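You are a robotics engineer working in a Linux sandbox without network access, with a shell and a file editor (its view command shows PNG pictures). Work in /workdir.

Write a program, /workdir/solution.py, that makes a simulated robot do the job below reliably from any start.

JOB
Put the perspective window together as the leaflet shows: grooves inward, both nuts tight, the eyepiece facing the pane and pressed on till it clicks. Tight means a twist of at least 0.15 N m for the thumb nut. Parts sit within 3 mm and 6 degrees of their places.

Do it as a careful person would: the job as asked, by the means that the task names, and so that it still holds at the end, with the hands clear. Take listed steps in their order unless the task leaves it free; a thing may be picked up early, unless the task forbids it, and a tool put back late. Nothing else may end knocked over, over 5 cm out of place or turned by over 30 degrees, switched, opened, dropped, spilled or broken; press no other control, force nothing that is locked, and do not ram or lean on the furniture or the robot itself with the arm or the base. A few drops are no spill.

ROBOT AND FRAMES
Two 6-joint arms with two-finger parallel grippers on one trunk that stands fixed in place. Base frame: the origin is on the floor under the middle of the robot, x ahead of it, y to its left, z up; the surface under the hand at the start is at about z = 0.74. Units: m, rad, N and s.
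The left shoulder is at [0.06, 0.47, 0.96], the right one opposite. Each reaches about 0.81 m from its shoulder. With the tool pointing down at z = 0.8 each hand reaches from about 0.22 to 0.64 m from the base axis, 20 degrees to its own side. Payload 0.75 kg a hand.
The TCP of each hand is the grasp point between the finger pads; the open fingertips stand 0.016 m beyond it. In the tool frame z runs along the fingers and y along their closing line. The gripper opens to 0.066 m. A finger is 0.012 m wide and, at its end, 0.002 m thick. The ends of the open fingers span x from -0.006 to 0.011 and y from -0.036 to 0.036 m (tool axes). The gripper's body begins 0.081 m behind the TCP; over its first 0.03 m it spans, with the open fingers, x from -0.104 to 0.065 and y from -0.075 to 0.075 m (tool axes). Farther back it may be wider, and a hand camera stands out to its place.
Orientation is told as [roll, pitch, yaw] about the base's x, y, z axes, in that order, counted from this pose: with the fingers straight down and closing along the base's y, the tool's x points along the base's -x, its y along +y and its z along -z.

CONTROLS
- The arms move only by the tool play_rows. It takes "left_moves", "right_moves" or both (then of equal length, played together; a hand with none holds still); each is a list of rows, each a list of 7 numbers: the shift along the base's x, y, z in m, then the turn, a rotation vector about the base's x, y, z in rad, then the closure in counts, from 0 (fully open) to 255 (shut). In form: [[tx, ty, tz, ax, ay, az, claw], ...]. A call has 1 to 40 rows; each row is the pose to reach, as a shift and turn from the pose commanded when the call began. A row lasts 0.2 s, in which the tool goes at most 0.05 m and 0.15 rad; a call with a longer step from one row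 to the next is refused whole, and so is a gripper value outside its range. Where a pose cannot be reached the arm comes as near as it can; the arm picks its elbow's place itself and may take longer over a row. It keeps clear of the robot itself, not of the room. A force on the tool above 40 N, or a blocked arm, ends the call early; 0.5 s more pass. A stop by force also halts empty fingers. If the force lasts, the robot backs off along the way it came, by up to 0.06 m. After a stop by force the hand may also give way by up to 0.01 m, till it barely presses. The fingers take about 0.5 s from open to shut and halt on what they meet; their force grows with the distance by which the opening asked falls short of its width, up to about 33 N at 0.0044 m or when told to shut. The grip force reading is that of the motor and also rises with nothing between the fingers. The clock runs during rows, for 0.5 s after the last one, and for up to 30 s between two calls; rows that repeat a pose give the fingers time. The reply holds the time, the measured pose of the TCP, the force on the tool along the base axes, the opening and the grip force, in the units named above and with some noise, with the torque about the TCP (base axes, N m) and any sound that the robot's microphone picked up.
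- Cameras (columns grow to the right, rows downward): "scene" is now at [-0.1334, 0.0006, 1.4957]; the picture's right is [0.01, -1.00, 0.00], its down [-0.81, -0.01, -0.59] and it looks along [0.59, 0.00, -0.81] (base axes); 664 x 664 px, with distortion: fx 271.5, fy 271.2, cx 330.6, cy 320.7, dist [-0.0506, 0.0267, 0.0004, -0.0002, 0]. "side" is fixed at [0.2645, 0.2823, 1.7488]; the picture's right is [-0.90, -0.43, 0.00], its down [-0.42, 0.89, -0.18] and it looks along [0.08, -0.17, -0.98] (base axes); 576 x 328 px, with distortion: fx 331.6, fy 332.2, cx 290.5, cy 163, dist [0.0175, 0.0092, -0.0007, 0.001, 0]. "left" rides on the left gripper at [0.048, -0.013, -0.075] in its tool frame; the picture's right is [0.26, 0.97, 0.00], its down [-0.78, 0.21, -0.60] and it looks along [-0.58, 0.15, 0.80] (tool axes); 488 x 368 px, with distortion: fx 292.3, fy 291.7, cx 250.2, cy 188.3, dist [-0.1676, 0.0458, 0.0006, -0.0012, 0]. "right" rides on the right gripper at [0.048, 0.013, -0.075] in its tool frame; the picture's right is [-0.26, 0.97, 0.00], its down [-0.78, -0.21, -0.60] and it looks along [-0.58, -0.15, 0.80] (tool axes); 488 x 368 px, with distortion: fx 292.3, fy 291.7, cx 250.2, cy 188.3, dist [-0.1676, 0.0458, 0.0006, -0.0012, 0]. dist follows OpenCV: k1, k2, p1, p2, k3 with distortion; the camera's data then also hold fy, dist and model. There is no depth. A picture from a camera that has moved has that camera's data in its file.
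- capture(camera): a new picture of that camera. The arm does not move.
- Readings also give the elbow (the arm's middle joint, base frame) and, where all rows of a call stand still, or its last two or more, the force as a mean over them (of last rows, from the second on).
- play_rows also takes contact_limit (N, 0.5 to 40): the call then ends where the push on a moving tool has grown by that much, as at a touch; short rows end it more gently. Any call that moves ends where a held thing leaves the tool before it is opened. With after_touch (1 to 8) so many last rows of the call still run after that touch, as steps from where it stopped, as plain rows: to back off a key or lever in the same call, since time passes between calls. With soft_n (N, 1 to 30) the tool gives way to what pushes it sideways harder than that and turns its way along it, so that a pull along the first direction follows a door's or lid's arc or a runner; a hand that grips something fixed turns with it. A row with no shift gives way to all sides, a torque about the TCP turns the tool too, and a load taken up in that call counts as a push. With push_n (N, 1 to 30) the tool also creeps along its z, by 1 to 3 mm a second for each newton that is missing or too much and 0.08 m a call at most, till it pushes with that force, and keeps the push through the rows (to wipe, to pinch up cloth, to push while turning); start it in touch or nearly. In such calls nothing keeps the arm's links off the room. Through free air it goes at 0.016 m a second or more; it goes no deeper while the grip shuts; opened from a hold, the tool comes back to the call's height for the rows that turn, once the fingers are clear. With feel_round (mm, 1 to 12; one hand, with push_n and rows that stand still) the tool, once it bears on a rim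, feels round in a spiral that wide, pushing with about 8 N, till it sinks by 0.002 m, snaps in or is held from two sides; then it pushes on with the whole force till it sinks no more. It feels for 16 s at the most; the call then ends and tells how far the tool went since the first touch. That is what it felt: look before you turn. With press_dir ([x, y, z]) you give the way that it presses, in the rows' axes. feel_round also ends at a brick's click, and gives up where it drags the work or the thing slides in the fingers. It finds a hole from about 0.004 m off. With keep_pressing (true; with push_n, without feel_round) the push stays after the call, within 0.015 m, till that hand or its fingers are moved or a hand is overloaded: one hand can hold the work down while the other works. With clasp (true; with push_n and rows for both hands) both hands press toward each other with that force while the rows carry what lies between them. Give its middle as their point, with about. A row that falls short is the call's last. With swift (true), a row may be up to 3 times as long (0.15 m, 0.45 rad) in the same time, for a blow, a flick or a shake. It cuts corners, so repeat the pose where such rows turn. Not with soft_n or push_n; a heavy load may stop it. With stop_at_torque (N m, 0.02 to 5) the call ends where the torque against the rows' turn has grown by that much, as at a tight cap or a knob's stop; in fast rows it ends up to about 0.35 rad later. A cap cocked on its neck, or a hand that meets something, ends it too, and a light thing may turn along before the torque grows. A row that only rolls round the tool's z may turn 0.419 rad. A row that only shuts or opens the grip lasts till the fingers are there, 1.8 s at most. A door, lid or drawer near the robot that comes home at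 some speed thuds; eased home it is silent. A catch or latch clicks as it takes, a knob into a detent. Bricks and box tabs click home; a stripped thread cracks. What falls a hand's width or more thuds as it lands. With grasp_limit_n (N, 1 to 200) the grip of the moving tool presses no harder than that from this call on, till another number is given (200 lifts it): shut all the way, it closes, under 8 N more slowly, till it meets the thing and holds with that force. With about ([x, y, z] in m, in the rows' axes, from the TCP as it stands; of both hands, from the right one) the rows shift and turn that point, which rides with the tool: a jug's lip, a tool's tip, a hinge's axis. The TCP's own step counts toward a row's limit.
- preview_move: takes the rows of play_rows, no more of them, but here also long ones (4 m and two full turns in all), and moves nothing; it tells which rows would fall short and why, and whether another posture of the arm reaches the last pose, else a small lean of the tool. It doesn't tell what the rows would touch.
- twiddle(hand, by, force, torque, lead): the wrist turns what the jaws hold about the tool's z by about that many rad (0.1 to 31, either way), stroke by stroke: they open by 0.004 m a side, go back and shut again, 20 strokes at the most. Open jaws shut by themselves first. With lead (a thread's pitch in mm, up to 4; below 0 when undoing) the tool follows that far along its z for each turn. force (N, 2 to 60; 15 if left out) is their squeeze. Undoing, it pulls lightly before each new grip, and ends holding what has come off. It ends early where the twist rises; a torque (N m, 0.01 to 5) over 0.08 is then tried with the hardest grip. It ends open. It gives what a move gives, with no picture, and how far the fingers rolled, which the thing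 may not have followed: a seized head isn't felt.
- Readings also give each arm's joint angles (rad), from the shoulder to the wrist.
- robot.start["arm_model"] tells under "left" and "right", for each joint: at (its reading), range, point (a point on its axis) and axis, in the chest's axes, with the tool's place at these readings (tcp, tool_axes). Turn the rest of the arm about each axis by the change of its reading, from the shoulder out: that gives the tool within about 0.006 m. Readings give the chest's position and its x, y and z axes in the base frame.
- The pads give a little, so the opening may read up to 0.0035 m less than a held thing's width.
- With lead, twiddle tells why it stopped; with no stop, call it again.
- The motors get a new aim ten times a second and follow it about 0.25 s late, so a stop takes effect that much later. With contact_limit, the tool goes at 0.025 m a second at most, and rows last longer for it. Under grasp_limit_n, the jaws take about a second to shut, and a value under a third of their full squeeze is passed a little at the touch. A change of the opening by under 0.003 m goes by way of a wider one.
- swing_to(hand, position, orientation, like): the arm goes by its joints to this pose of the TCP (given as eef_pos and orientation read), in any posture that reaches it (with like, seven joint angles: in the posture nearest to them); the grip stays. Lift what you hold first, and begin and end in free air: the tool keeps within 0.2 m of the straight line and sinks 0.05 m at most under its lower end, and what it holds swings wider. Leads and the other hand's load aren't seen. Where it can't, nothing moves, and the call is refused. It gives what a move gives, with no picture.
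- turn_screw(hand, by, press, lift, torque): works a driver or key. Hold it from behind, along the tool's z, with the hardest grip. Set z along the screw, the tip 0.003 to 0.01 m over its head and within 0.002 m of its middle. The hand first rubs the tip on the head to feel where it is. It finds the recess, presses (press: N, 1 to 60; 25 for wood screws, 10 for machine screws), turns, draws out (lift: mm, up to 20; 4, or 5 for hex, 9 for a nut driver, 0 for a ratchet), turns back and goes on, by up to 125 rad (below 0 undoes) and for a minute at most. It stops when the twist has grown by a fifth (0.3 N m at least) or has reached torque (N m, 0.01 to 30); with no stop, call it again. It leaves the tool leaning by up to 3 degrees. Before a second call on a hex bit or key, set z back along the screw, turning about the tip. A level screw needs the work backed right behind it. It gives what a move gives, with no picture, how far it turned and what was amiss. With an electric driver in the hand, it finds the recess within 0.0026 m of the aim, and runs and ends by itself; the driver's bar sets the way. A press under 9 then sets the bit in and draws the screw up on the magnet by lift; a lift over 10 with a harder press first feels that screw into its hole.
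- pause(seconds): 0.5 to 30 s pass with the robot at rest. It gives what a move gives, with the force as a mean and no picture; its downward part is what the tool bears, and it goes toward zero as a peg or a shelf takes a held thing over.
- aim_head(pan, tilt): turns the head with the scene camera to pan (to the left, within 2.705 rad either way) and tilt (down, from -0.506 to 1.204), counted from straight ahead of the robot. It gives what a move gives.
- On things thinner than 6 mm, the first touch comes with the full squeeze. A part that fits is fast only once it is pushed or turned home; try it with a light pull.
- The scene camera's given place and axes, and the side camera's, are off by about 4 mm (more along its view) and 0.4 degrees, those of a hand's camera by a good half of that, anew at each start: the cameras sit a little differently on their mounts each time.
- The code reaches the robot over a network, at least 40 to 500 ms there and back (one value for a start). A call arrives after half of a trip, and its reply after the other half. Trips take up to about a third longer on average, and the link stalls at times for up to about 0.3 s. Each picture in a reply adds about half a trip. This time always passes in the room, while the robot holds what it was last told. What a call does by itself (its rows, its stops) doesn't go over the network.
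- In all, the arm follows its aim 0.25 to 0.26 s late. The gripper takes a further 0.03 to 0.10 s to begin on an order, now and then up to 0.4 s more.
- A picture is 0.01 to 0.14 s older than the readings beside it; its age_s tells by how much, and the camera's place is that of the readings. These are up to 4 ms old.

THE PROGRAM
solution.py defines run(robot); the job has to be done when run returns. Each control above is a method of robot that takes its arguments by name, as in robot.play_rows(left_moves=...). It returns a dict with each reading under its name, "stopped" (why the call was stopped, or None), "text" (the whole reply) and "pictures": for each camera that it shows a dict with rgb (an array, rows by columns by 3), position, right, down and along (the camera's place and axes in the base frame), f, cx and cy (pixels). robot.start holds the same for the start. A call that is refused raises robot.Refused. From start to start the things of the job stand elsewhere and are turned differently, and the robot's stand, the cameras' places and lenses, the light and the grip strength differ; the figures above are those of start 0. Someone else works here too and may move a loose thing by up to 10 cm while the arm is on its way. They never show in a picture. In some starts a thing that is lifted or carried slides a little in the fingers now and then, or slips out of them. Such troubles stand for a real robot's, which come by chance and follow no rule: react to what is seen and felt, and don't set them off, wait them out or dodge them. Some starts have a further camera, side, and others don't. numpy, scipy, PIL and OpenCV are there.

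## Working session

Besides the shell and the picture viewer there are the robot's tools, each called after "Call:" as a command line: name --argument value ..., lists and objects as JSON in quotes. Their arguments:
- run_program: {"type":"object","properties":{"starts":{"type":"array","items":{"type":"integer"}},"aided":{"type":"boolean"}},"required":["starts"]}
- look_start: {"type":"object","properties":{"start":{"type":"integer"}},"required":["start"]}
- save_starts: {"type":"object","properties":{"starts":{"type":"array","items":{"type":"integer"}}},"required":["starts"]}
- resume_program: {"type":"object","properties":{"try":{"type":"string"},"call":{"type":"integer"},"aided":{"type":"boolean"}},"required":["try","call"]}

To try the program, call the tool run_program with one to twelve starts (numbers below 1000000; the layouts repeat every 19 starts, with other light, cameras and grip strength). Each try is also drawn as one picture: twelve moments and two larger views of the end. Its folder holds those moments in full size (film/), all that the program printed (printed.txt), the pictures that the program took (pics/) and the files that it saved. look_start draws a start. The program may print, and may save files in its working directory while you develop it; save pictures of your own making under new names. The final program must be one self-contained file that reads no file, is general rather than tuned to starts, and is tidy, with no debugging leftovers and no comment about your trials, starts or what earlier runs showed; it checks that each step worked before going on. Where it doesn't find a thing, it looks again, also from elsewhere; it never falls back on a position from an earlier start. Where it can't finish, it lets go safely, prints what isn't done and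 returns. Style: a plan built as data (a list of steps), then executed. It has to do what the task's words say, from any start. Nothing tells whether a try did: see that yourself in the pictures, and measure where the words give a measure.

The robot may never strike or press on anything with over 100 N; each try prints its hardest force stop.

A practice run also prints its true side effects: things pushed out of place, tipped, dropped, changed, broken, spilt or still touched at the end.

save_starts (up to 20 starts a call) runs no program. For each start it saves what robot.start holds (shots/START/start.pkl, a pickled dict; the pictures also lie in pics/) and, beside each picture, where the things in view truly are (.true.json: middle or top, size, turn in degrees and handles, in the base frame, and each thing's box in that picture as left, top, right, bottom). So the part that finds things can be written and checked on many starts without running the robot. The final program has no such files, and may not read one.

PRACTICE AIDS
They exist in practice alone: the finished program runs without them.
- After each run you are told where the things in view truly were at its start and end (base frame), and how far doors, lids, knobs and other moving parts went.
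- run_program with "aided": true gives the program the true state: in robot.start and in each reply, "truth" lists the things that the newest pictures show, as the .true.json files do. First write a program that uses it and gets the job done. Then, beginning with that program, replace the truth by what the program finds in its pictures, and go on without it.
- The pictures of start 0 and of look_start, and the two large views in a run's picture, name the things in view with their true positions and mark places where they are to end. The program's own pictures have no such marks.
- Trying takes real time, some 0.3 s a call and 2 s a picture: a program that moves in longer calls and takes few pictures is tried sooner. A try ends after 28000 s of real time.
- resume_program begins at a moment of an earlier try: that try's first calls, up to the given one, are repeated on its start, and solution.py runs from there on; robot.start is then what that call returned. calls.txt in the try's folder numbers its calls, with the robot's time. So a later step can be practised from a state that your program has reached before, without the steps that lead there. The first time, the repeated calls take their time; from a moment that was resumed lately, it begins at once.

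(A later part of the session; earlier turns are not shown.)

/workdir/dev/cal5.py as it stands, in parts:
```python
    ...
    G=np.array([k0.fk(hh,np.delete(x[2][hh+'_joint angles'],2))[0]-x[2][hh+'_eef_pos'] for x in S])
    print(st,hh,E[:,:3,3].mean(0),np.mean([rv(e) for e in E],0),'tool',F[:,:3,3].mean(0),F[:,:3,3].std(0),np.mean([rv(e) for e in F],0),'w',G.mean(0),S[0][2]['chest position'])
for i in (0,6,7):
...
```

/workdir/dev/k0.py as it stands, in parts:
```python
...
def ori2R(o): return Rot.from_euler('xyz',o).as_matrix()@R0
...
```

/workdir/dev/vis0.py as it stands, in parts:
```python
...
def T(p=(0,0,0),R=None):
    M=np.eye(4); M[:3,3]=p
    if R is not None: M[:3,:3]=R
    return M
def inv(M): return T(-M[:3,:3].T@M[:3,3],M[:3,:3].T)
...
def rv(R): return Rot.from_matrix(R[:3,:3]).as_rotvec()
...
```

```bash
cd /workdir; cat > /tmp/a.py <<'EOF'
import sys,pickle; sys.path.insert(0,'dev')
from vis0 import *
import k0
np.set_printoptions(precision=1,suppress=True,linewidth=200)
D=pickle.load(open('/tmp/cal.pkl','rb'))
for st in (7,):
    S=[x for x in D[st] if x[0]=='left'][:14]
    prev=S[0][1]
    for x in S:
        Tt=T(x[2]['left_eef_pos'],k0.ori2R(x[2]['left_orientation']))
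        E=inv(Tt)@x[3]; print((E[:3,3]-[.048,-.013,-.075])*1000,(Tt[:3,:3]@(E[:3,3]-[.048,-.013,-.075]))*1000,(rv(E)-[-0.5443,-0.4193,1.2635])*1000,x[1].round(1),np.sign(x[1]-prev)); prev=x[1]
EOF
python3 /tmp/a.py
```

```text
[-0.1  1.1  0.3] [-0.1  1.1 -0.4] [ 0.7  0.1 -0.5] [ 1.1  0.5  1.2 -0.2  1.3  1.4] [0. 0. 0. 0. 0. 0.]
[0.7 0.4 0.3] [ 0.3  0.8 -0.2] [ 0.8  0.5 -0.3] [ 0.9  0.6  1.  -0.1  1.5 -0.6] [-1.  1. -1.  1.  1. -1.]
[0.1 0.8 0.5] [ 0.3  0.8 -0.4] [ 1.   2.5 -1.6] [ 1.   0.6  1.1 -0.1  1.5  0.6] [ 1. -1.  1.  1. -1.  1.]
[0.3 0.  0.1] [-0.   0.3 -0.1] [-0.4  0.7 -1.6] [ 0.8  0.5  1.1 -0.   1.5 -0.6] [-1. -1.  1.  1.  1. -1.]
[0.1 1.  0.3] [ 0.   0.9 -0.4] [-0.7  1.  -2.1] [0.8 0.6 1.1 0.1 1.4 0.6] [ 1.  1. -1.  1. -1.  1.]
[ 0.3 -0.2  0.4] [ 0.   0.4 -0.3] [ 0.5  0.5 -1.6] [ 0.9  0.6  1.1 -0.3  1.3 -1.2] [ 1.  1.  1. -1. -1. -1.]
[ 0.3 -0.5  0.3] [-0.3  0.5 -0.3] [-1.3  0.9 -1.2] [ 0.7  0.6  1.  -0.1  1.6 -1.4] [-1. -1. -1.  1.  1. -1.]
[0.3 0.7 0.3] [ 0.3  0.7 -0.3] [-0.4  1.4 -1.8] [ 1.   0.2  1.5 -0.   1.3  0.2] [ 1. -1.  1.  1. -1.  1.]
[0.2 1.1 0.2] [ 0.3  1.1 -0.1] [ 1.7  0.6 -1. ] [ 0.9  0.8  0.7 -0.1  1.6  0.5] [-1.  1. -1. -1.  1.  1.]
[0.5 0.7 0.5] [ 0.2  0.8 -0.5] [ 0.3  1.1 -1.4] [ 0.9  0.4  1.3 -0.   1.4 -0. ] [-1. -1.  1.  1. -1. -1.]
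[0.5 1.  0.4] [ 0.3  1.  -0.4] [ 2.   0.4 -1.6] [0.8 0.7 0.9 0.  1.6 0. ] [-1.  1. -1.  1.  1.  1.]
[-0.3  1.3  0.5] [ 0.3  1.3 -0.3] [ 1.1  0.9 -1.7] [ 1.1  0.7  1.  -0.3  1.4  1.2] [ 1. -1.  1. -1. -1.  1.]
[ 0.4 -0.2  0.8] [-0.   0.5 -0.8] [ 0.8  1.4 -1. ] [ 0.9  0.6  1.1 -0.2  1.4 -0.7] [-1. -1.  1.  1.  1. -1.]
[0.6 0.9 0.2] [ 0.2  1.1 -0.1] [ 0.2  0.7 -1.1] [ 1.   0.4  1.3 -0.2  1.5  0.3] [ 1. -1.  1.  1.  1.  1.]
```

```bash
mkdir -p /workdir/src && cd /workdir && cat > src/01_geometry.py <<'EOF'
"""Puts the perspective window together.

Every picture is matched against edge models of the parts. One Kalman filter holds the
poses of the parts together with each arm's joint offsets and camera mount, so the hands
are steered by where they truly are and not by where they are read.
"""
import cv2
import numpy as np
from scipy.spatial.transform import Rotation

TABLE = 0.74
SIDES = ('left', 'right')
UP = np.array([0.0, 0.0, 1.0])
FINGERS_DOWN = np.diag([-1.0, 1.0, -1.0])


class Trouble(Exception):
    """A step did not work out."""


# ---------------------------------------------------------------- poses

def rot(vector):
    return cv2.Rodrigues(np.array(vector, float))[0]


def rotvec(matrix):
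    return Rotation.from_matrix(matrix[:3, :3]).as_rotvec()


def pose(place=(0, 0, 0), axes=None):
    m = np.eye(4)
    m[:3, 3] = place
    if axes is not None:
        m[:3, :3] = axes
    return m


def flat(x, y, z, yaw=0.0):
    return pose((x, y, z), rot((0, 0, yaw)))


def inv(m):
    return pose(-m[:3, :3].T @ m[:3, 3], m[:3, :3].T)


def apply(m, points):
    return np.asarray(points) @ m[:3, :3].T + m[:3, 3]


def nudge(six):
    return pose(six[:3], rot(six[3:]))


def between(a, b):
    """Shift and turn that lead from pose a to pose b, in the axes of a."""
    m = inv(a) @ b
    return np.r_[m[:3, 3], rotvec(m)]


def blend(a, b, share):
    return a @ nudge(between(a, b) * share)


def raised(m, height):
    return pose((0, 0, height)) @ m


def adjoint(m):
    axes, out = m[:3, :3], np.zeros((6, 6))
    out[:3, :3] = out[3:, 3:] = axes
    out[:3, 3:] = np.cross(m[:3, 3], axes.T).T
    return out


def yaw_of(m):
    return np.arctan2(m[1, 0], m[0, 0])


def wrap(angle, period=2 * np.pi):
    return (angle + period / 2) % period - period / 2


def norm(v):
    return np.linalg.norm(v, axis=-1)


def tool_axes(yaw, lean=0.0):
    """Fingers down, leaning by `lean` toward the direction `yaw` and closing across it."""
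    return rot((0, 0, yaw)) @ rot((0, -lean, 0)) @ FINGERS_DOWN


EOF
cat > src/02_kinematics.py <<'EOF'
# ---------------------------------------------------------------- the arms' build

UPPER_ARM, FOREARM, HAND = 0.30585, 0.3000, 0.19975
CRANK = 0.1985
SHOULDER = {'left': np.array([0.06, 0.47, 0.96]), 'right': np.array([0.06, -0.47, 0.96])}
LENS = {'left': (0.048, -0.013, -0.075), 'right': (0.048, 0.013, -0.075)}
JOINT_LOW = np.array([-2.2, -1.5, 0.42, -2.6, 0.25, -2.95])
JOINT_HIGH = np.array([2.2, 1.15, 2.85, 2.6, 2.12, 2.95])
FLANGE = np.array([[0.0, 0, 1], [0, 1, 0], [-1, 0, 0]])
OPEN = 0.066


def spin(axis, angle):
    i, j = (axis + 1) % 3, (axis + 2) % 3
    m = np.zeros(np.shape(angle) + (3, 3))
    m[..., axis, axis] = 1
    m[..., i, i] = m[..., j, j] = np.cos(angle)
    m[..., j, i] = np.sin(angle)
    m[..., i, j] = -np.sin(angle)
    return m


def chain(side, q):
    """Elbow, wrist, tool pose and the six joint axes; q may be a stack of postures."""
    q = np.asarray(q)
    waist = spin(2, q[..., 0])
    upper = waist @ spin(1, q[..., 1] + CRANK - np.pi / 2)
    fore = upper @ spin(1, q[..., 2] - CRANK)
    rolled = fore @ spin(0, q[..., 3])
    bent = rolled @ spin(1, q[..., 4])
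    elbow = SHOULDER[side] + upper[..., 0] * UPPER_ARM
    wrist = elbow + fore[..., 0] * FOREARM
    tool = np.zeros(q.shape[:-1] + (4, 4))
    tool[..., :3, :3] = bent @ spin(0, q[..., 5]) @ FLANGE
    tool[..., :3, 3] = wrist + bent[..., 0] * HAND
    tool[..., 3, 3] = 1
    axes = (waist[..., 2], waist[..., 1], waist[..., 1], fore[..., 0], rolled[..., 1], bent[..., 0])
    return elbow, wrist, tool, axes


def forward(side, q):
    return chain(side, q)[2]


def joint_twists(side, q):
    elbow, wrist, _, axes = chain(side, q)
    points = (SHOULDER[side], SHOULDER[side], elbow, wrist, wrist, wrist)
    return np.vstack([np.cross(points, axes).T, np.transpose(axes)])


def solve(side, tool):
    """The elbow-up posture for a tool pose, or for a stack of them."""
    w = tool[..., :3, 3] - tool[..., :3, 2] * HAND - SHOULDER[side]
    cos = (np.sum(w * w, -1) - UPPER_ARM ** 2 - FOREARM ** 2) / (2 * UPPER_ARM * FOREARM)
    bend = np.arccos(np.clip(cos, -1, 1))
    waist = np.arctan2(w[..., 1], w[..., 0])
    rise = (np.arctan2(w[..., 2], norm(w[..., :2]))
            + np.arctan2(FOREARM * np.sin(bend), UPPER_ARM + FOREARM * np.cos(bend)))
    m = spin(1, rise - bend) @ spin(2, -waist) @ tool[..., :3, :3]
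    roll = np.arctan2(m[..., 1, 2], -m[..., 2, 2])
    pitch = np.arccos(np.clip(m[..., 0, 2], -1, 1))
    m = spin(1, -pitch) @ spin(0, -roll) @ m
    return np.stack([waist, np.pi / 2 - rise - CRANK, bend + CRANK, roll, pitch,
                     np.arctan2(m[..., 2, 1], m[..., 1, 1])], -1)


def slack(q):
    """How far a posture is from the nearest joint limit; negative when out of reach."""
    return np.minimum(q - JOINT_LOW, JOINT_HIGH - q).min(-1)


EOF
cat > src/03_shape.py <<'EOF'
# ---------------------------------------------------------------- shapes

class Shape:
    """A thing in its own frame: points on its edges, and the convex solids that it is made of."""

    def __init__(self, step=0.003):
        self.step = step
        self.points, self.tangents = np.zeros((0, 3)), np.zeros((0, 3))
        self.solids, self.rods, self.boxes = [], [], []

    def mark(self, points, tangents):
        self.points = np.vstack([self.points, points])
        self.tangents = np.vstack([self.tangents, np.broadcast_to(tangents, np.shape(points))])
        return self

    def line(self, a, b, step=None):
        a, b = np.array(a, float), np.array(b, float)
        count = max(3, int(norm(b - a) / (step or self.step)))
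        return self.mark(np.linspace(a, b, count + 2)[1:-1], (b - a) / norm(b - a))

    def loop(self, corners, step=None):
        for a, b in zip(corners, np.roll(corners, 1, 0)):
            self.line(a, b, step)
        return self

    def rect(self, x, y, z, step=None):
        return self.loop([(x[0], y[0], z), (x[1], y[0], z), (x[1], y[1], z), (x[0], y[1], z)], step)

    def block(self, x, y, z):
        low, high = np.transpose([x, y, z])
        self.solids.append((np.vstack([np.eye(3), -np.eye(3)]), np.r_[high, -low]))
        self.boxes.append((low, high))
        return self

    def box(self, x, y, z, step=None):
        self.rect(x, y, z[0], step).rect(x, y, z[1], step)
        for a in x:
            for b in y:
                self.line((a, b, z[0]), (a, b, z[1]), step)
        return self.block(x, y, z)

    def ring(self, centre, radius, axis=2, count=20):
        spokes = self.spokes(axis, count)
        return self.mark(centre + radius * spokes, np.cross(np.eye(3)[axis], spokes))

    @staticmethod
    def spokes(axis, count):
        angle = (np.arange(count) + 0.5) * 2 * np.pi / count
        return np.roll(np.c_[np.cos(angle), np.sin(angle), 0 * angle], axis + 1, 1)

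    def rod(self, foot, radius, length, axis=2, count=20, rims=(0, 1)):
        foot, along = np.array(foot, float), np.eye(3)[axis]
        for end in rims:
            self.ring(foot + along * length * end, radius, axis, count)
        planes = np.vstack([self.spokes(axis, 16), along, -along])
        self.solids.append((planes, planes @ foot + np.r_[np.full(16, radius * 0.985), length, 0]))
        self.boxes.append((foot - radius * (1 - along), foot + radius * (1 - along) + along * length))
        self.rods.append((foot, along, radius, length))
        return self

    def edges(self, eye):
        """Edge points and their directions, with the outlines of round parts as seen from eye."""
        points, tangents = [self.points], [self.tangents]
        for foot, along, radius, length in self.rods:
            out = eye - foot - along * ((eye - foot) @ along)
            far = norm(out)
            if far > 1.5 * radius:
                spine = np.linspace(foot, foot + along * length, max(3, int(length / 0.0015)) + 2)[1:-1]
                across = np.cross(along, out / far) * np.sqrt(1 - (radius / far) ** 2)
                for sign in (1, -1):
                    points.append(spine + radius * (out * radius / far ** 2 + sign * across))
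                    tangents.append(np.tile(along, (len(spine), 1)))
        return np.vstack(points), np.vstack(tangents)

    def hides(self, points, eye, grow=-0.0002):
        hidden = np.zeros(len(points), bool)
        for planes, limits in self.solids:
            rate = (eye - points) @ planes.T
            rate[abs(rate) < 1e-12] = 1e-12
            share = (limits + grow - points @ planes.T) / rate
            hidden |= np.where(rate < 0, share, 0).max(1).clip(0) < np.where(rate > 0, share, 1).min(1).clip(None, 1)
        return hidden

    def distance(self, points):
        """Distance from points to the boxes round the solids; negative inside."""
        low, high = np.transpose(self.boxes, (1, 0, 2))
        over = np.maximum(low - points[..., None, :], points[..., None, :] - high)
        return (norm(over.clip(0)) + over.max(-1).clip(None, 0)).min(-1)


def span(half, middle=0.0):
    return middle - half, middle + half


EOF
cat > src/04_parts.py <<'EOF'
BASE_TOP, MORTISE_X, MORTISE_Y, SIGHT_Y = 0.022, 0.076, 0.048, -0.052


def base_shape():
    s = Shape().box(span(0.105), span(0.078), (0, BASE_TOP))
    s.rect(span(0.008), span(0.040), BASE_TOP + 0.0002)
    s.rect(span(0.00525), span(0.00525, SIGHT_Y), BASE_TOP, 0.0015)
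    for x in span(MORTISE_X):
        s.rect(span(0.00675, x), span(0.00675, MORTISE_Y), BASE_TOP, 0.0015)
    return s


SHAPES = {'base': base_shape(),
          'upright holder': Shape().box(span(0.08), span(0.04), (0, 0.022)),
          'pane holder': Shape().box(span(0.085), span(0.04), (0, 0.026))}


EOF
cat > src/05_view.py <<'EOF'
# ---------------------------------------------------------------- pictures

class View:
    """One picture with its lens; `m` is always a thing's pose in the camera's frame."""

    def __init__(self, camera, picture):
        self.camera, self.rgb = camera, np.asarray(picture['rgb'])
        self.focal = np.array([picture['f'], picture.get('fy', picture['f'])])
        self.centre = np.array([picture['cx'], picture['cy']])
        self.dist = np.array(picture.get('dist', np.zeros(5)), float)
        axes = np.array([picture[k] for k in ('right', 'down', 'along')], float).T
        self.given = pose(picture['position'], Rotation.from_matrix(axes).as_matrix())
        self.size = np.array(self.rgb.shape[1::-1])
        mix = np.array([[0.33, 0.34, 0.33], [1.1, -1.1, 0], [0.3, 0.3, -0.6]], np.float32)
        tones = cv2.GaussianBlur(self.rgb.astype(np.float32) @ mix.T, (0, 0), 0.7)
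        self.slopes = cv2.Scharr(tones, -1, 1, 0) / 32, cv2.Scharr(tones, -1, 0, 1) / 32

    def pixels(self, points):
        xy = points[..., :2] / np.maximum(points[..., 2:], 1e-3)
        r2 = np.minimum(np.sum(xy * xy, -1, keepdims=True), 4)
        k1, k2, p1, p2 = self.dist[:4]
        skew = np.array([p2, p1])
        return (xy * (1 + k1 * r2 + k2 * r2 ** 2 + 2 * (xy @ skew)[..., None]) + r2 * skew) * self.focal + self.centre

    def rays(self, pixels):
        matrix = np.array([[self.focal[0], 0, self.centre[0]], [0, self.focal[1], self.centre[1]], [0, 0, 1]])
        xy = cv2.undistortPointsIter(np.array(pixels, float).reshape(-1, 1, 2), matrix, self.dist,
                                     None, None, (3, 30, 1e-8))[:, 0]
        return np.c_[xy, np.ones(len(xy))]

    def shows(self, points, blockers=()):
        """Which points, in the camera's frame, lie in the picture and are not covered."""
        uv = self.pixels(points)
        ok = (points[:, 2] > 0.02) & (uv > 3).all(1) & (uv < self.size - 4).all(1)
        for shape, m, grow in blockers:
            back = inv(m)
            ok[ok] = ~shape.hides(apply(back, points[ok]), back[:3, 3], grow)
        return ok

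    def outline(self, shape, m, blockers):
        """The edge points in sight, and the edges' normals in the picture."""
        points, tangents = shape.edges(inv(m)[:3, 3])
        ok = self.shows(apply(m, points), [(shape, m, -0.0002), *blockers])
        points, tangents = points[ok], tangents[ok]
        run = self.pixels(apply(m, points + tangents * 1e-4)) - self.pixels(apply(m, points))
        return points, run[:, ::-1] * [-1, 1] / (norm(run)[:, None] + 1e-12)

    def rates(self, m, points):
        """How the points move in the picture per unit of shift and turn of their thing."""
        uv = self.pixels(apply(m, points))
        return uv, np.stack([self.pixels(apply(m @ nudge(e), points)) - uv for e in np.eye(6) * 1e-5], -1) / 1e-5

    def contrast(self, uv, normals):
        """Strength of an edge across each normal, at several pixels for each."""
        gx, gy = (cv2.remap(g, uv.astype(np.float32), None, cv2.INTER_LINEAR) for g in self.slopes)
        nx, ny = normals.astype(np.float32).T[:, :, None, None]
        return np.maximum(norm(gx * nx + gy * ny) - 0.7 * norm(gy * nx - gx * ny), 0)

    def nearest_edges(self, uv, normals, reach):
        steps = np.arange(-int(2 * reach) - 2, int(2 * reach) + 3) * 0.5
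        g = self.contrast(uv[:, None] + steps[:, None] * normals[:, None], normals)
        inner = g[:, 1:-1]
        strength = np.where((inner >= g[:, :-2]) & (inner > g[:, 2:]), inner ** 2 / (inner ** 2 + 16), 0)
        i, j = np.arange(len(g)), (strength * np.exp(-(steps[1:-1] / reach) ** 2)).argmax(1)
        a, b, c = g[i, j], g[i, j + 1], g[i, j + 2]
        return steps[j + 1] + 0.25 * np.clip((a - c) / np.minimum(a - 2 * b + c, -1e-6), -1, 1), strength[i, j]

    def refine(self, shape, m, expected, trust, blockers, reaches):
        """Draws the model onto the nearest edges. Gives the pose, its information and the share that fits."""
        for reach in reaches:
            points, normals = self.outline(shape, m, blockers)
            if len(points) < 12:
                return None
            uv, rates = self.rates(m, points)
            jac = np.einsum('ni,nij->nj', normals, rates)
            offset, strength = self.nearest_edges(uv, normals, reach)
            prior, step = between(expected, m), np.zeros(6)
            for _ in range(3):
                weight = strength / (1 + ((offset - jac @ step) / (0.35 * reach)) ** 2) ** 2
                weight *= 1 / (0.25 + weight.sum() / 250)
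                info = jac.T @ (jac * weight[:, None])
                step = np.linalg.solve(info + trust, jac.T @ (weight * offset) - trust @ prior)
            m = m @ nudge(step)
        miss = offset - jac @ step
        return {'pose': m, 'info': info, 'pull': jac.T @ (weight * miss), 'count': len(miss),
                'fit': float(np.mean(strength * (abs(miss) < 0.9)))}

    def locate(self, shape, expected, cov, blockers):
        """The best match of a shape among the poses that the covariance allows."""
        points, normals = self.outline(shape, expected, blockers)
        if len(points) < 12:
            return None
        trust = np.linalg.inv(cov)
        some = slice(None, None, 1 + len(points) // 160)
        uv, rates = self.rates(expected, points[some])
        root = np.linalg.cholesky(cov)
        _, spread, modes = np.linalg.svd((rates @ root).reshape(-1, 6) / np.sqrt(len(uv)), full_matrices=False)
        starts = [expected]
        if spread[0] > 1.0:
            modes = modes[spread > 0.6]
            rng = np.random.default_rng(0)
            draws = rng.normal(0, 1.25, (int(np.clip(np.prod(np.maximum(2.5 * spread, 1)) * 12, 60, 4000)), len(modes)))
            shifts = rates @ root @ modes.T

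            def merit(draws):
                g = self.contrast(uv[:, None] + (shifts @ draws.T).transpose(0, 2, 1), normals[some])
                return (g / (g + 5)).mean(0) - 0.004 * np.sum(draws ** 2, 1)

            for _ in range(2):
                best = draws[np.argsort(-merit(draws))[:30]]
                draws = np.repeat(best, 20, 0)
                draws = np.vstack([best, draws + rng.normal(0, 1, draws.shape) * 1.2 / spread[:len(modes)].clip(2)])
            picks = []
            for draw in draws[np.argsort(-merit(draws))[:150]]:
                if len(picks) < 3 and all(norm((draw - p) * spread[:len(modes)]) > 2.5 for p in picks):
                    picks.append(draw)
            starts = [expected @ nudge(root @ modes.T @ p) for p in picks]
        found = [self.refine(shape, m, expected, trust, blockers, (3, 2.5, 2, 1.5, 1.5)) for m in starts]
        found = [f for f in found if f]
        for f in found:
            off = between(expected, f['pose'])
            f['surprise'] = float(off @ trust @ off)
        return max(found, key=lambda f: f['fit'] - 0.004 * f['surprise'], default=None)


EOF
cat > src/06_world.py <<'EOF'
# ---------------------------------------------------------------- what is known

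class Thing:
    """A part or fixture. It rides on its parent: None (the room), a hand's name or another thing."""

    def __init__(self, name, kind):
        self.name, self.kind, self.shape = name, kind, SHAPES[kind]
        self.parent, self.anchor, self.known = None, np.eye(4), False


class World:
    """Kalman filter over joint offsets, camera mounts and the poses of things."""

    def __init__(self, things):
        self.things = {name: Thing(name, kind) for name, kind in things}
        keys = ['left', 'right', 'left lens', 'right lens', 'scene lens', 'shake', *self.things]
        self.slot = {key: slice(6 * i, 6 * i + 6) for i, key in enumerate(keys)}
        self.x, self.cov = np.zeros(6 * len(keys)), np.zeros((6 * len(keys),) * 2)
        self.readings, self.widths, self.mounts = {}, {}, {}
        for side in SIDES:
            self.forget(side, (0.018, 0.012, 0.016, 0.035, 0.04, 0.045))
            self.forget(side + ' lens', (0.0018, 0.0018, 0.003, 0.004, 0.004, 0.004))
        self.forget('scene lens', (0.004, 0.004, 0.008, 0.007, 0.007, 0.007))

    def forget(self, key, sigma):
        s = self.slot[key]
        self.x[s] = self.cov[s, :] = self.cov[:, s] = 0
        self.loosen(key, sigma)

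    def loosen(self, key, sigma):
        s = self.slot[key]
        self.cov[s, s] += np.diag(np.square(sigma))

    def offsets(self, side):
        return self.x[self.slot[side]]

    def frame(self, key):
        """Pose of a hand or thing in the room, and its twist per unit of each unknown."""
        if key is None:
            return np.eye(4), np.zeros((6, len(self.x)))
        if key in SIDES:
            q = self.readings[key] + self.offsets(key)
            jac = np.zeros((6, len(self.x)))
            jac[:, self.slot[key]] = joint_twists(key, q)
            return forward(key, q), jac
        thing = self.things[key]
        return self.extend(*self.frame(thing.parent), thing.anchor, key)

    def extend(self, m, jac, anchor, key):
        m = m @ anchor @ nudge(self.x[self.slot[key]])
        jac[:, self.slot[key]] += adjoint(m)
        return m, jac

    def where(self, key):
        return self.frame(key)[0]

    def eye(self, view):
        if view.camera in SIDES:
            lens = self.extend(*self.frame(view.camera), self.mounts[view.camera], view.camera + ' lens')
        else:
            lens = self.extend(*self.frame(None), view.given, 'scene lens')
        return self.extend(*lens, np.eye(4), 'shake')

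    def mount(self, side):
        return self.mounts[side] @ nudge(self.x[self.slot[side + ' lens']])

    @staticmethod
    def relative(a, b):
        return inv(a[0]) @ b[0], adjoint(inv(b[0])) @ (b[1] - a[1])

    def doubt(self, a, b):
        """Standard deviations of b's pose relative to a, in b's axes."""
        jac = self.relative(self.frame(a), self.frame(b))[1]
        return np.sqrt(np.diag(jac @ self.cov @ jac.T))

    def put(self, name, parent, m, sigma):
        """Starts afresh with a thing at pose m on its parent."""
        thing = self.things[name]
        thing.parent, thing.anchor, thing.known = parent, m, True
        self.forget(name, sigma)

    def hand_over(self, name, parent):
        """The thing stays where it is but rides on another parent from now on."""
        m, jac = self.relative(self.frame(parent), self.frame(name))
        s, change = self.slot[name], np.eye(len(self.x))
        change[s] = jac
        self.cov = change @ self.cov @ change.T
        self.things[name].parent, self.things[name].anchor, self.x[s] = parent, m, 0

    def fuse(self, model, measured, info, pull=0.0):
        """Takes in a measured relative pose; model() gives the predicted one and its rates."""
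        before = self.x.copy()
        for _ in range(3):
            m, jac = model()
            gain = self.cov @ jac.T @ np.linalg.inv(np.eye(6) + info @ jac @ self.cov @ jac.T)
            self.x = before + gain @ (pull + info @ (between(m, measured) + jac @ (self.x - before)))
        self.cov = self.cov - gain @ info @ jac @ self.cov
        self.cov = (self.cov + self.cov.T) / 2

    def constrain(self, parent, name, m, sigma):
        """Takes in that a thing lies at m from its parent, as far as sigma says."""
        self.fuse(lambda: self.relative(self.frame(parent), self.frame(name)), m, np.diag(1 / np.square(sigma)))

    def blockers(self, view, but=None):
        back = inv(self.eye(view)[0])
        found = [(t.shape, back @ self.where(t.name), -0.0002) for t in self.things.values()
                 if t.known and t.name != but and t.kind != 'pane']
        for side in SIDES:
            tool = back @ self.where(side)
            found += [(shape, tool @ m, 0.001) for shape, m in hand_shapes(self.widths[side], side != view.camera)]
        return found

    def match(self, view, name):
        m, jac = self.relative(self.eye(view), self.frame(name))
        cov = jac @ self.cov @ jac.T + np.diag([1e-9] * 3 + [1e-7] * 3)
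        return view.locate(self.things[name].shape, m, cov, self.blockers(view, name))

    def accept(self, view, name, found):
        self.fuse(lambda: self.relative(self.eye(view), self.frame(name)), found['pose'], found['info'], found['pull'])

    def new_picture(self):
        self.forget('shake', (0.0002, 0.0002, 0.0003, 0.001, 0.001, 0.0007))


def hand_shapes(width, whole):
    return []


EOF
cat > src/07_arm.py <<'EOF'
# ---------------------------------------------------------------- moving

STICTION = np.array([0.006, 0.016, 0.010, 0.004, 0.004, 0.004])


class Arm:
    """Drives one arm to true poses, against the sag and friction of its joints."""

    def __init__(self, job, side):
        self.job, self.side, self.world = job, side, job.world
        self.claw, self.aim = 0, None

    @property
    def joints(self):
        return self.world.readings[self.side] + self.world.offsets(self.side)

    @property
    def tool(self):
        return self.world.where(self.side)

    @property
    def width(self):
        return self.world.widths[self.side]

    def sag(self, q):
        elbow, wrist, tool, _ = chain(self.side, q)
        out = np.array([np.cos(q[0]), np.sin(q[0]), 0])
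        mass = (wrist + tool[:3, 3]) / 2
        return np.array([0, 0.045 * (mass - SHOULDER[self.side]) @ out, 0.028 * (mass - elbow) @ out, 0, 0, 0])

    def aim_for(self, q):
        return q - self.world.offsets(self.side) - self.sag(q)

    def play(self, aims, claw=None, **options):
        """Plays the aims as rows, one for each, or more where the step is too long for one."""
        self.claw = self.claw if claw is None else claw
        postures, last = [], self.aim
        for aim in aims:
            step = between(forward(self.side, last), forward(self.side, aim))
            count = int(max(norm(step[:3]) / 0.04, norm(step[3:]) / 0.125, abs(aim - last).max() / 0.14)) + 1
            postures += list(np.linspace(last, aim, count + 1)[1:])
            last = aim
        for first in range(0, len(postures), 40):
            start, part = forward(self.side, self.aim), postures[first:first + 40]
            rows = [[*map(float, m[:3, 3] - start[:3, 3]), *map(float, rotvec(m[:3, :3] @ start[:3, :3].T)), self.claw]
                    for m in forward(self.side, part)]
            self.aim = part[-1]
            reply = self.job.call('play_rows', **{self.side + '_moves': rows}, **options)
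            if reply['stopped']:
                break
        return reply


EOF
cat > src/08_job.py <<'EOF'
THINGS = (('base', 'base'), ('upright holder', 'upright holder'), ('pane holder', 'pane holder'))


class Job:
    def __init__(self, robot):
        self.robot, self.world = robot, World(THINGS)
        self.arms = {side: Arm(self, side) for side in SIDES}
        self.note(robot.start)
        self.lens_bias = {}
        for side, arm in self.arms.items():
            tool, given = forward(side, self.world.readings[side]), View(side, robot.start['pictures'][side]).given
            self.world.mounts[side] = pose(LENS[side], tool[:3, :3].T @ given[:3, :3])
            self.lens_bias[side] = given[:3, 3] - apply(tool, LENS[side])
            arm.aim = arm.aim_for(arm.joints)

    def note(self, reply):
        self.reply = reply
        for side in SIDES:
            axes = Rotation.from_euler('xyz', reply[side + '_orientation']).as_matrix() @ FINGERS_DOWN
            self.read(side, pose(reply[side + '_eef_pos'], axes))
            self.world.widths[side] = reply[side + '_width']

    def read(self, side, tool):
        q = solve(side, tool)
        moved = abs(q - self.world.readings.get(side, q)).max()
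        self.world.loosen(side, np.sqrt(moved) * np.array([4, 6, 8, 10, 10, 10]) * 1e-4)
        self.world.readings[side] = q

    def call(self, control, **arguments):
        reply = getattr(self.robot, control)(**arguments)
        self.note(reply)
        return reply

    def picture(self, camera):
        return self.take_in(camera, self.robot.capture(camera=camera)['pictures'][camera])

    def take_in(self, camera, picture):
        view = View(camera, picture)
        if camera in SIDES:
            self.read(camera, pose(-self.lens_bias[camera]) @ view.given @ inv(self.world.mounts[camera]))
        self.world.new_picture()
        return view


EOF
cat > dev/aid.py <<'EOF'
import pickle
np.set_printoptions(precision=1,suppress=True,linewidth=200)
TN={'window base':'base','grooved upright':'upright','grid pane':'pane','top rail':'rail','sight post':'post','thumb nut':'nut'}
def truths(lst):
    out={}; cnt={}
    for t in sorted(lst,key=lambda t:t['centre'][1]):
        k=TN.get(t['name'],t['name'])
        if k in('upright','nut'): cnt[k]=cnt.get(k,0)+1; k=f'{k} {cnt[k]}'
        out[k]=flat(*t['centre'][:2],t['foot_top_z'][0],np.radians(t['yaw']))
    return out
def lookpose(job,side,target,dist,axes,v=-0.15):
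    m=job.world.mounts[side]; d=axes@m[:3,:3]@np.array([0,v,1.]); d/=norm(d)
    return pose(np.array(target)-d*dist-axes@m[:3,3],axes)
EOF
cat > dev/x1.py <<'EOF'
def run(robot):
    job=Job(robot); w=job.world; tr=truths(robot.start['truth']); pics=[]; sag=[]
    for s,a in job.arms.items():
        a.aim=a.aim_for(a.joints); m=forward(s,a.aim)
        job.call('swing_to',hand=s,position=m[:3,3].tolist(),orientation=Rotation.from_matrix(m[:3,:3]@FINGERS_DOWN).as_euler('xyz').tolist())
    def go(s,m,via=True,claw=None):
        a=job.arms[s]; q=solve(s,m)
        if slack(q)<0: print('unreachable',s,m[:3,3]*100,q); return False
        aim=a.aim_for(q); path=[]
        if via:
            for x in (a.tool,m):
                for hh in (1.02,0.99,0.96,0.93):
                    qq=solve(s,pose((0,0,max(0,hh-x[2,3])))@x)
                    if slack(qq)>0: break
                path.append(a.aim_for(qq))
        r=a.play(path+[aim]+[aim+k*STICTION*1.3 for k in (1,-.85,.7,-.55,.4,-.2,0,0)],claw)
        if r['stopped']: print(r['stopped'])
        sag.append((s,a.aim.copy(),w.readings[s].copy())); return True
    def snap(s,tag):
        p=robot.capture(camera=s)['pictures'][s]; job.take_in(s,p); pics.append((tag,s,p,dict(w.readings),dict(w.widths)))
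    def look(s,name,z,d,dyaw,lean,via=False,v=-0.15):
        t=tr[name][:3,3]+[0,0,z]; az=np.arctan2(*(t-SHOULDER[s])[1::-1])
        if go(s,lookpose(job,s,t,d,tool_axes(az+dyaw,lean),v),via): snap(s,name)
    park={s:pose((0.25,SHOULDER[s][1]*1.1,1.05),tool_axes(0,0)) for s in SIDES}
    go('right',park['right'])
    for dy,le in ((-1,0),(0,0),(1,0),(0,.5)): look('left','base',0.02,.27,dy,le)
    for k,(dy,le,d) in enumerate(((0,0,.3),(0,0,.2),(.9,0,.2),(-.9,0,.2),(0,.3,.22),(.7,.4,.2))): look('left','upright 1',0.12,d,dy,le,k==0)
    look('left','upright 1',0.14,.125,0,-.2)
    go('left',park['left'])
    for dy,le in ((-1,0),(0,0),(1,0),(0,.5)): look('right','base',0.02,.27,dy,le)
    for k,(dy,le,d,z) in enumerate(((0,0,.25,.08),(-.8,0,.2,.08),(-.8,.3,.2,.09),(.7,0,.2,.1),(.7,.4,.2,.1))): look('right','pane',z,d,dy,le,k==0)
    for k,(dy,le,d) in enumerate(((-.9,-.2,.22),(-.9,0,.2),(.3,0,.2))): look('right','rail',.01,d,dy,le,k==0)
    for n in ('post','eyepiece'):
      for k,(dy,le) in enumerate(((0,0),(.5,.5),(0,.55))): look('right',n,.03 if n=='post' else .02,.135,dy,le,k==0)
    go('right',pose((0.36,-0.12,1.02),tool_axes(1.0,0.0)))
    for c in (0,60,120,180,230,255):
        job.arms['right'].play([job.arms['right'].aim]*4,c); snap('right',f'claw {c}'); print(c,w.widths['right'])
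    job.arms['right'].play([job.arms['right'].aim]*4,0)
    for yaw in (2.2,0.7,-0.9):
        go('right',pose((0.36,-0.10,1.02),tool_axes(yaw,0.0)),False)
        if go('left',lookpose(job,'left',(0.36,-0.10,1.07),0.27,tool_axes(-1.0,0.9)),False): snap('left','hand')
    pickle.dump((pics,sag,tr,robot.start),open('log.pkl','wb'))
EOF
cat src/*.py dev/aid.py dev/x1.py > solution.py; python3 -c "import solution"
```

```text
(no output)
```

Call:
run_program --starts '[0,6]' --aided true

```text
start 0: the program crashed; ended at 3 s after 3 calls; force stops 0; side effects: none; picture: runs/010_start0/film.png
truly, at the start (base frame, m): window base middle [0.512, 0.025, 0.751], turned 81.0 degrees; grooved upright middle [0.352, 0.388, 0.825], turned -166.0 degrees; grooved upright middle [0.365, 0.334, 0.825], turned -166.0 degrees; grid pane middle [0.422, -0.218, 0.805], turned -86.0 degrees; top rail middle [0.308, -0.163, 0.759], turned -106.0 degrees; sight post middle [0.377, 0.026, 0.769], turned 35.0 degrees; thumb nut middle [0.3, 0.059, 0.747], turned -164.0 degrees; thumb nut middle [0.539, 0.322, 0.747], turned -161.0 degrees; eyepiece middle [0.508, -0.125, 0.76], turned 60.0 degrees; rail rest middle [0.308, -0.163, 0.747], turned -106.0 degrees; pane holder middle [0.422, -0.218, 0.753], turned -86.0 degrees; upright holder middle [0.365, 0.334, 0.751], turned -76.0 degrees
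truly, at the end (base frame, m): window base middle [0.512, 0.025, 0.751], turned 81.0 degrees; grooved upright middle [0.352, 0.388, 0.825], turned -166.0 degrees; grooved upright middle [0.365, 0.334, 0.825], turned -166.0 degrees; grid pane middle [0.422, -0.218, 0.805], turned -86.0 degrees; top rail middle [0.308, -0.163, 0.759], turned -106.0 degrees; sight post middle [0.377, 0.026, 0.769], turned 35.0 degrees; thumb nut middle [0.3, 0.059, 0.747], turned -164.0 degrees; thumb nut middle [0.539, 0.322, 0.747], turned -161.0 degrees; eyepiece middle [0.508, -0.125, 0.76], turned 60.0 degrees; rail rest middle [0.308, -0.163, 0.747], turned -106.0 degrees; pane holder middle [0.422, -0.218, 0.753], turned -86.0 degrees; upright holder middle [0.365, 0.334, 0.751], turned -76.0 degrees
Traceback (most recent call last):
  File "solution.py", line 662, in run
    go('right',park['right'])
    ~~^^^^^^^^^^^^^^^^^^^^^^^
  File "solution.py", line 653, in go
    r=a.play(path+[aim]+[aim+k*STICTION*1.3 for k in (1,-.85,.7,-.55,.4,-.2,0,0)],claw)
  File "solution.py", line 575, in play
    reply = self.job.call('play_rows', **{self.side + '_moves': rows}, **options)
  File "solution.py", line 610, in call
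    reply = getattr(self.robot, control)(**arguments)
Refused: row 2 steps farther than a row can; nothing moved

start 6: the program crashed; ended at 2 s after 3 calls; force stops 0; side effects: none; picture: runs/010_start6/film.png
truly, at the start (base frame, m): window base middle [0.4, -0.013, 0.751], turned 96.0 degrees; grooved upright middle [0.426, 0.348, 0.825], turned -173.0 degrees; grooved upright middle [0.432, 0.293, 0.825], turned -173.0 degrees; grid pane middle [0.447, -0.311, 0.805], turned -101.0 degrees; top rail middle [0.304, -0.343, 0.759], turned -113.0 degrees; sight post middle [0.627, 0.153, 0.769], turned -174.0 degrees; thumb nut middle [0.495, 0.161, 0.747], turned 35.0 degrees; thumb nut middle [0.27, 0.072, 0.747], turned 73.0 degrees; eyepiece middle [0.549, -0.05, 0.76], turned 53.0 degrees; pane holder middle [0.447, -0.311, 0.753], turned -101.0 degrees; upright holder middle [0.432, 0.293, 0.751], turned -83.0 degrees; rail rest middle [0.304, -0.343, 0.747], turned -113.0 degrees; leaflet middle [0.732, -0.103, 0.873], turned -99.0 degrees
truly, at the end (base frame, m): window base middle [0.4, -0.013, 0.751], turned 96.0 degrees; grooved upright middle [0.426, 0.348, 0.825], turned -173.0 degrees; grooved upright middle [0.432, 0.293, 0.825], turned -173.0 degrees; grid pane middle [0.447, -0.311, 0.805], turned -101.0 degrees; top rail middle [0.304, -0.343, 0.759], turned -113.0 degrees; sight post middle [0.627, 0.153, 0.769], turned -174.0 degrees; thumb nut middle [0.495, 0.161, 0.747], turned 35.0 degrees; thumb nut middle [0.27, 0.072, 0.747], turned 73.0 degrees; eyepiece middle [0.549, -0.05, 0.76], turned 53.0 degrees; pane holder middle [0.447, -0.311, 0.753], turned -101.0 degrees; upright holder middle [0.432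, 0.293, 0.751], turned -83.0 degrees; rail rest middle [0.304, -0.343, 0.747], turned -113.0 degrees; leaflet middle [0.732, -0.103, 0.873], turned -99.0 degrees
Traceback (most recent call last):
  File "solution.py", line 662, in run
    go('right',park['right'])
    ~~^^^^^^^^^^^^^^^^^^^^^^^
  File "solution.py", line 653, in go
    r=a.play(path+[aim]+[aim+k*STICTION*1.3 for k in (1,-.85,.7,-.55,.4,-.2,0,0)],claw)
  File "solution.py", line 575, in play
    reply = self.job.call('play_rows', **{self.side + '_moves': rows}, **options)
  File "solution.py", line 610, in call
    reply = getattr(self.robot, control)(**arguments)
Refused: row 2 steps farther than a row can; nothing moved
```

```bash
cd /workdir; cat > /tmp/a.py <<'EOF'
from solution import *
s=pickle.load(open('shots/0/start.pkl','rb'))
class R: start=s
j=Job(R)
np.set_printoptions(precision=3)
for h in SIDES:
    print(j.world.readings[h],s[h+'_joint angles'],forward(h,j.world.readings[h])[:3,3],s[h+'_eef_pos'])
print(solve('right',pose((0.25,-.47*1.1,1.05),tool_axes(0,0))))
print(forward('right',[j.world.readings['right']]*2))
EOF
PYTHONPATH=. python3 /tmp/a.py
```

```text
Traceback (most recent call last):
  File "/tmp/a.py", line 1, in <module>
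    from solution import *
  File "/workdir/solution.py", line 7, in <module>
    import cv2
ModuleNotFoundError: No module named 'cv2'
```

```bash
cd /workdir; echo $PYTHONPATH; sed -i '1i import sys; sys.path.insert(0,"/workdir")' /tmp/a.py; python3 /tmp/a.py
```

```text
[-0.701  0.11   1.398 -0.001  1.657 -0.699] [0.702, 0.113, 0.0, 1.395, 0.0, 1.658, 0.7] [0.356 0.22  1.071] [0.3561, 0.2199, 1.0708]
[0.923 0.368 1.142 0.001 1.654 0.918] [0.923, 0.37, 0.0, 1.138, 0.002, 1.655, 0.916] [ 0.337 -0.104  1.037] [0.3369, -0.1036, 1.0366]
[-0.243 -0.546  2.11   0.     1.578 -0.243]
[[[-1.    -0.005 -0.014  0.337]
  [-0.005  1.    -0.017 -0.104]
  [ 0.014 -0.017 -1.     1.037]
  [ 0.     0.     0.     1.   ]]

 [[-1.    -0.005 -0.014  0.337]
  [-0.005  1.    -0.017 -0.104]
  [ 0.014 -0.017 -1.     1.037]
  [ 0.     0.     0.     1.   ]]]
```

```bash
cd /workdir; python3 - <<'EOF'
s=open('src/07_arm.py').read()
old=s[s.index("            step = between(forward(self.side, last)"):s.index("            postures += list(")]
new='''            tools = forward(self.side, np.linspace(last, aim, 9))
            shift, turn = norm(np.diff(tools[:, :3, 3], axis=0)), norm(np.diff(tools[:, :3, :3], axis=0).reshape(8, 9))
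            count = int(8 * max(shift.max() / 0.044, turn.max() / np.sqrt(2) / 0.135)) + 1
'''
open('src/07_arm.py','w').write(s.replace(old,new))
EOF
cat src/*.py dev/aid.py dev/x1.py > solution.py; python3 -c "import solution"
```

```text
(no output)
```

Call:
run_program --starts '[0,6]' --aided true

```text
start 0: the program ran to its end; ended at 177 s after 75 calls; force stops 0; side effects: none; picture: runs/011_start0/film.png
truly, at the start (base frame, m): window base middle [0.512, 0.025, 0.751], turned 81.0 degrees; grooved upright middle [0.352, 0.388, 0.825], turned -166.0 degrees; grooved upright middle [0.365, 0.334, 0.825], turned -166.0 degrees; grid pane middle [0.422, -0.218, 0.805], turned -86.0 degrees; top rail middle [0.308, -0.163, 0.759], turned -106.0 degrees; sight post middle [0.377, 0.026, 0.769], turned 35.0 degrees; thumb nut middle [0.3, 0.059, 0.747], turned -164.0 degrees; thumb nut middle [0.539, 0.322, 0.747], turned -161.0 degrees; eyepiece middle [0.508, -0.125, 0.76], turned 60.0 degrees; rail rest middle [0.308, -0.163, 0.747], turned -106.0 degrees; pane holder middle [0.422, -0.218, 0.753], turned -86.0 degrees; upright holder middle [0.365, 0.334, 0.751], turned -76.0 degrees
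truly, at the end (base frame, m): window base middle [0.512, 0.025, 0.751], turned 81.0 degrees; grooved upright middle [0.352, 0.388, 0.825], turned -166.0 degrees; grooved upright middle [0.365, 0.334, 0.825], turned -166.0 degrees; grid pane middle [0.41, -0.236, 0.805], turned -81.0 degrees; top rail middle [0.308, -0.163, 0.759], turned -106.0 degrees; sight post middle [0.377, 0.026, 0.769], turned 35.0 degrees; thumb nut middle [0.3, 0.059, 0.747], turned -164.0 degrees; thumb nut middle [0.539, 0.322, 0.747], turned -161.0 degrees; eyepiece middle [0.508, -0.125, 0.76], turned 60.0 degrees; rail rest middle [0.308, -0.163, 0.747], turned -106.0 degrees; pane holder middle [0.413, -0.233, 0.753], turned -81.0 degrees
unreachable left [44.3 -1.1 92.3] [-0.9  1.1  0.2  0.   1.8 -1.1]
unreachable right [44.1  5.7 92.3] [0.9 1.1 0.2 0.  1.8 1.1]
unreachable right [44.7 -1.7 92.3] [0.9 1.1 0.2 0.  1.8 0. ]
unreachable right [51.2 -5.3 92.3] [ 0.7  1.1  0.2  0.   1.8 -1.1]
unreachable right [ 47.9 -14.3  79. ] [ 0.7  0.6  1.8 -0.   0.2  0. ]
0 0.0659
60 0.05
120 0.0351
180 0.0189
230 0.0059
255 0.0

start 6: the program ran to its end; ended at 162 s after 77 calls; force stops 0; side effects: none; picture: runs/011_start6/film.png
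truly, at the start (base frame, m): window base middle [0.4, -0.013, 0.751], turned 96.0 degrees; grooved upright middle [0.426, 0.348, 0.825], turned -173.0 degrees; grooved upright middle [0.432, 0.293, 0.825], turned -173.0 degrees; grid pane middle [0.447, -0.311, 0.805], turned -101.0 degrees; top rail middle [0.304, -0.343, 0.759], turned -113.0 degrees; sight post middle [0.627, 0.153, 0.769], turned -174.0 degrees; thumb nut middle [0.495, 0.161, 0.747], turned 35.0 degrees; thumb nut middle [0.27, 0.072, 0.747], turned 73.0 degrees; eyepiece middle [0.549, -0.05, 0.76], turned 53.0 degrees; pane holder middle [0.447, -0.311, 0.753], turned -101.0 degrees; upright holder middle [0.432, 0.293, 0.751], turned -83.0 degrees; rail rest middle [0.304, -0.343, 0.747], turned -113.0 degrees; leaflet middle [0.732, -0.103, 0.873], turned -99.0 degrees
truly, at the end (base frame, m): window base middle [0.4, -0.013, 0.751], turned 96.0 degrees; grooved upright middle [0.426, 0.348, 0.825], turned -173.0 degrees; grooved upright middle [0.432, 0.293, 0.825], turned -173.0 degrees; grid pane middle [0.451, -0.31, 0.805], turned -103.0 degrees; top rail middle [0.304, -0.343, 0.759], turned -113.0 degrees; sight post middle [0.627, 0.153, 0.769], turned -174.0 degrees; thumb nut middle [0.495, 0.161, 0.747], turned 35.0 degrees; thumb nut middle [0.27, 0.072, 0.747], turned 73.0 degrees; eyepiece middle [0.549, -0.05, 0.76], turned 53.0 degrees; pane holder middle [0.45, -0.31, 0.753], turned -103.0 degrees; rail rest middle [0.304, -0.343, 0.747], turned -113.0 degrees; leaflet middle [0.732, -0.103, 0.873], turned -99.0 degrees
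unreachable right [61.5 14.5 81.4] [0.8 1.3 0.2 0.  1.6 0. ]
unreachable right [61.6 12.2 80.2] [ 0.8  1.3  0.2  0.3  1.2 -0.6]
unreachable right [60.1 13.  80. ] [ 0.8  1.4  0.2 -0.   1.   0. ]
unreachable right [53.7 -5.6 80.4] [0.7 1.3 0.2 0.  1.6 0. ]
0 0.066
60 0.05
120 0.0352
180 0.0192
230 0.006
255 0.0
```

```bash
cd /workdir; cat > /tmp/a.py <<'EOF'
from solution import *
for st in (0,6):
    pics,sag,tr,start=pickle.load(open(f'runs/011_start{st}/log.pkl','rb'))
    print([(i,p[0]) for i,p in enumerate(pics)])
    if st==6:
        ims=[p[2]['rgb'][::-1,::-1,::-1] for p in pics if p[0] in('hand','claw 120','claw 230','claw 255')]
        ims=[(255*(i/255.)**0.6).astype(np.uint8) for i in ims]
        cv2.imwrite('/tmp/m.png',np.vstack([np.hstack(ims[:3]),np.hstack(ims[3:6])]))
    for h in SIDES:
        S=[s for s in sag if s[0]==h]; E=np.array([s[2]-s[1] for s in S]); F=[]
        for s in S:
            el,wr,tool,_=chain(h,s[2]); out=np.array([np.cos(s[2][0]),np.sin(s[2][0]),0])
            F.append([(el-SHOULDER[h])@out,(wr-el)@out,(tool[:3,3]-wr)@out,1])
        F=np.array(F); print(h,E.mean(0)*1000,E.std(0)*1000)
        for j in (1,2,4):
            A=F[:,{1:0,2:1,4:2}[j]:]; c=np.linalg.lstsq(A,E[:,j],rcond=None)[0]; print('   ',j,c*1000,(E[:,j]-A@c).std()*1000)
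EOF
python3 /tmp/a.py
```

```text
[(0, 'base'), (1, 'base'), (2, 'base'), (3, 'upright 1'), (4, 'upright 1'), (5, 'upright 1'), (6, 'upright 1'), (7, 'upright 1'), (8, 'upright 1'), (9, 'upright 1'), (10, 'base'), (11, 'pane'), (12, 'pane'), (13, 'pane'), (14, 'pane'), (15, 'pane'), (16, 'rail'), (17, 'rail'), (18, 'rail'), (19, 'post'), (20, 'post'), (21, 'post'), (22, 'eyepiece'), (23, 'eyepiece'), (24, 'claw 0'), (25, 'claw 60'), (26, 'claw 120'), (27, 'claw 180'), (28, 'claw 230'), (29, 'claw 255'), (30, 'hand'), (31, 'hand'), (32, 'hand')]
left [ 1.6 14.4 11.  -2.6  1.   2. ] [2.4 7.6 5.1 2.8 3.7 3.6]
    1 [64.6 -3.5 28.3 11.2] 1.95556350625801
    2 [ 82.6   4.3 -12.8] 4.929622666641506
    4 [23.3  0. ] 3.3770496020329643
right [ 1.2 18.4 10.2 -0.3  0.2  0.4] [1.8 4.9 2.7 3.8 2.8 3.7]
    1 [ 42.7 -49.6  -3.5  25.4] 2.8027981016009265
    2 [52.3 35.2 -4.7] 2.446885646820159
    4 [-10.6   0.5] 2.760412579131444
[(0, 'base'), (1, 'base'), (2, 'base'), (3, 'base'), (4, 'upright 1'), (5, 'upright 1'), (6, 'upright 1'), (7, 'upright 1'), (8, 'upright 1'), (9, 'upright 1'), (10, 'upright 1'), (11, 'base'), (12, 'base'), (13, 'base'), (14, 'base'), (15, 'pane'), (16, 'pane'), (17, 'pane'), (18, 'pane'), (19, 'pane'), (20, 'rail'), (21, 'rail'), (22, 'rail'), (23, 'eyepiece'), (24, 'eyepiece'), (25, 'claw 0'), (26, 'claw 60'), (27, 'claw 120'), (28, 'claw 180'), (29, 'claw 230'), (30, 'claw 255'), (31, 'hand'), (32, 'hand'), (33, 'hand')]
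left [ 1.6 16.4 10.3 -1.   1.6  1.3] [1.8 5.9 2.5 2.5 3.2 3. ]
    1 [57.4 13.6 15.5  6.8] 2.541217432499128
    2 [37.9  5.1 -0.8] 2.34049521502414
    4 [35.5  0.1] 2.26067563934996
right [ 0.9 16.7 10.3  0.1  1.2 -0.4] [2.5 6.5 2.6 2.2 2.3 3.2]
    1 [54.8 44.7 21.2 -2.7] 2.708769144488349
    2 [52.6 22.5 -4.4] 2.283413137163564
    4 [7.  1.1] 2.3303306010165574
```

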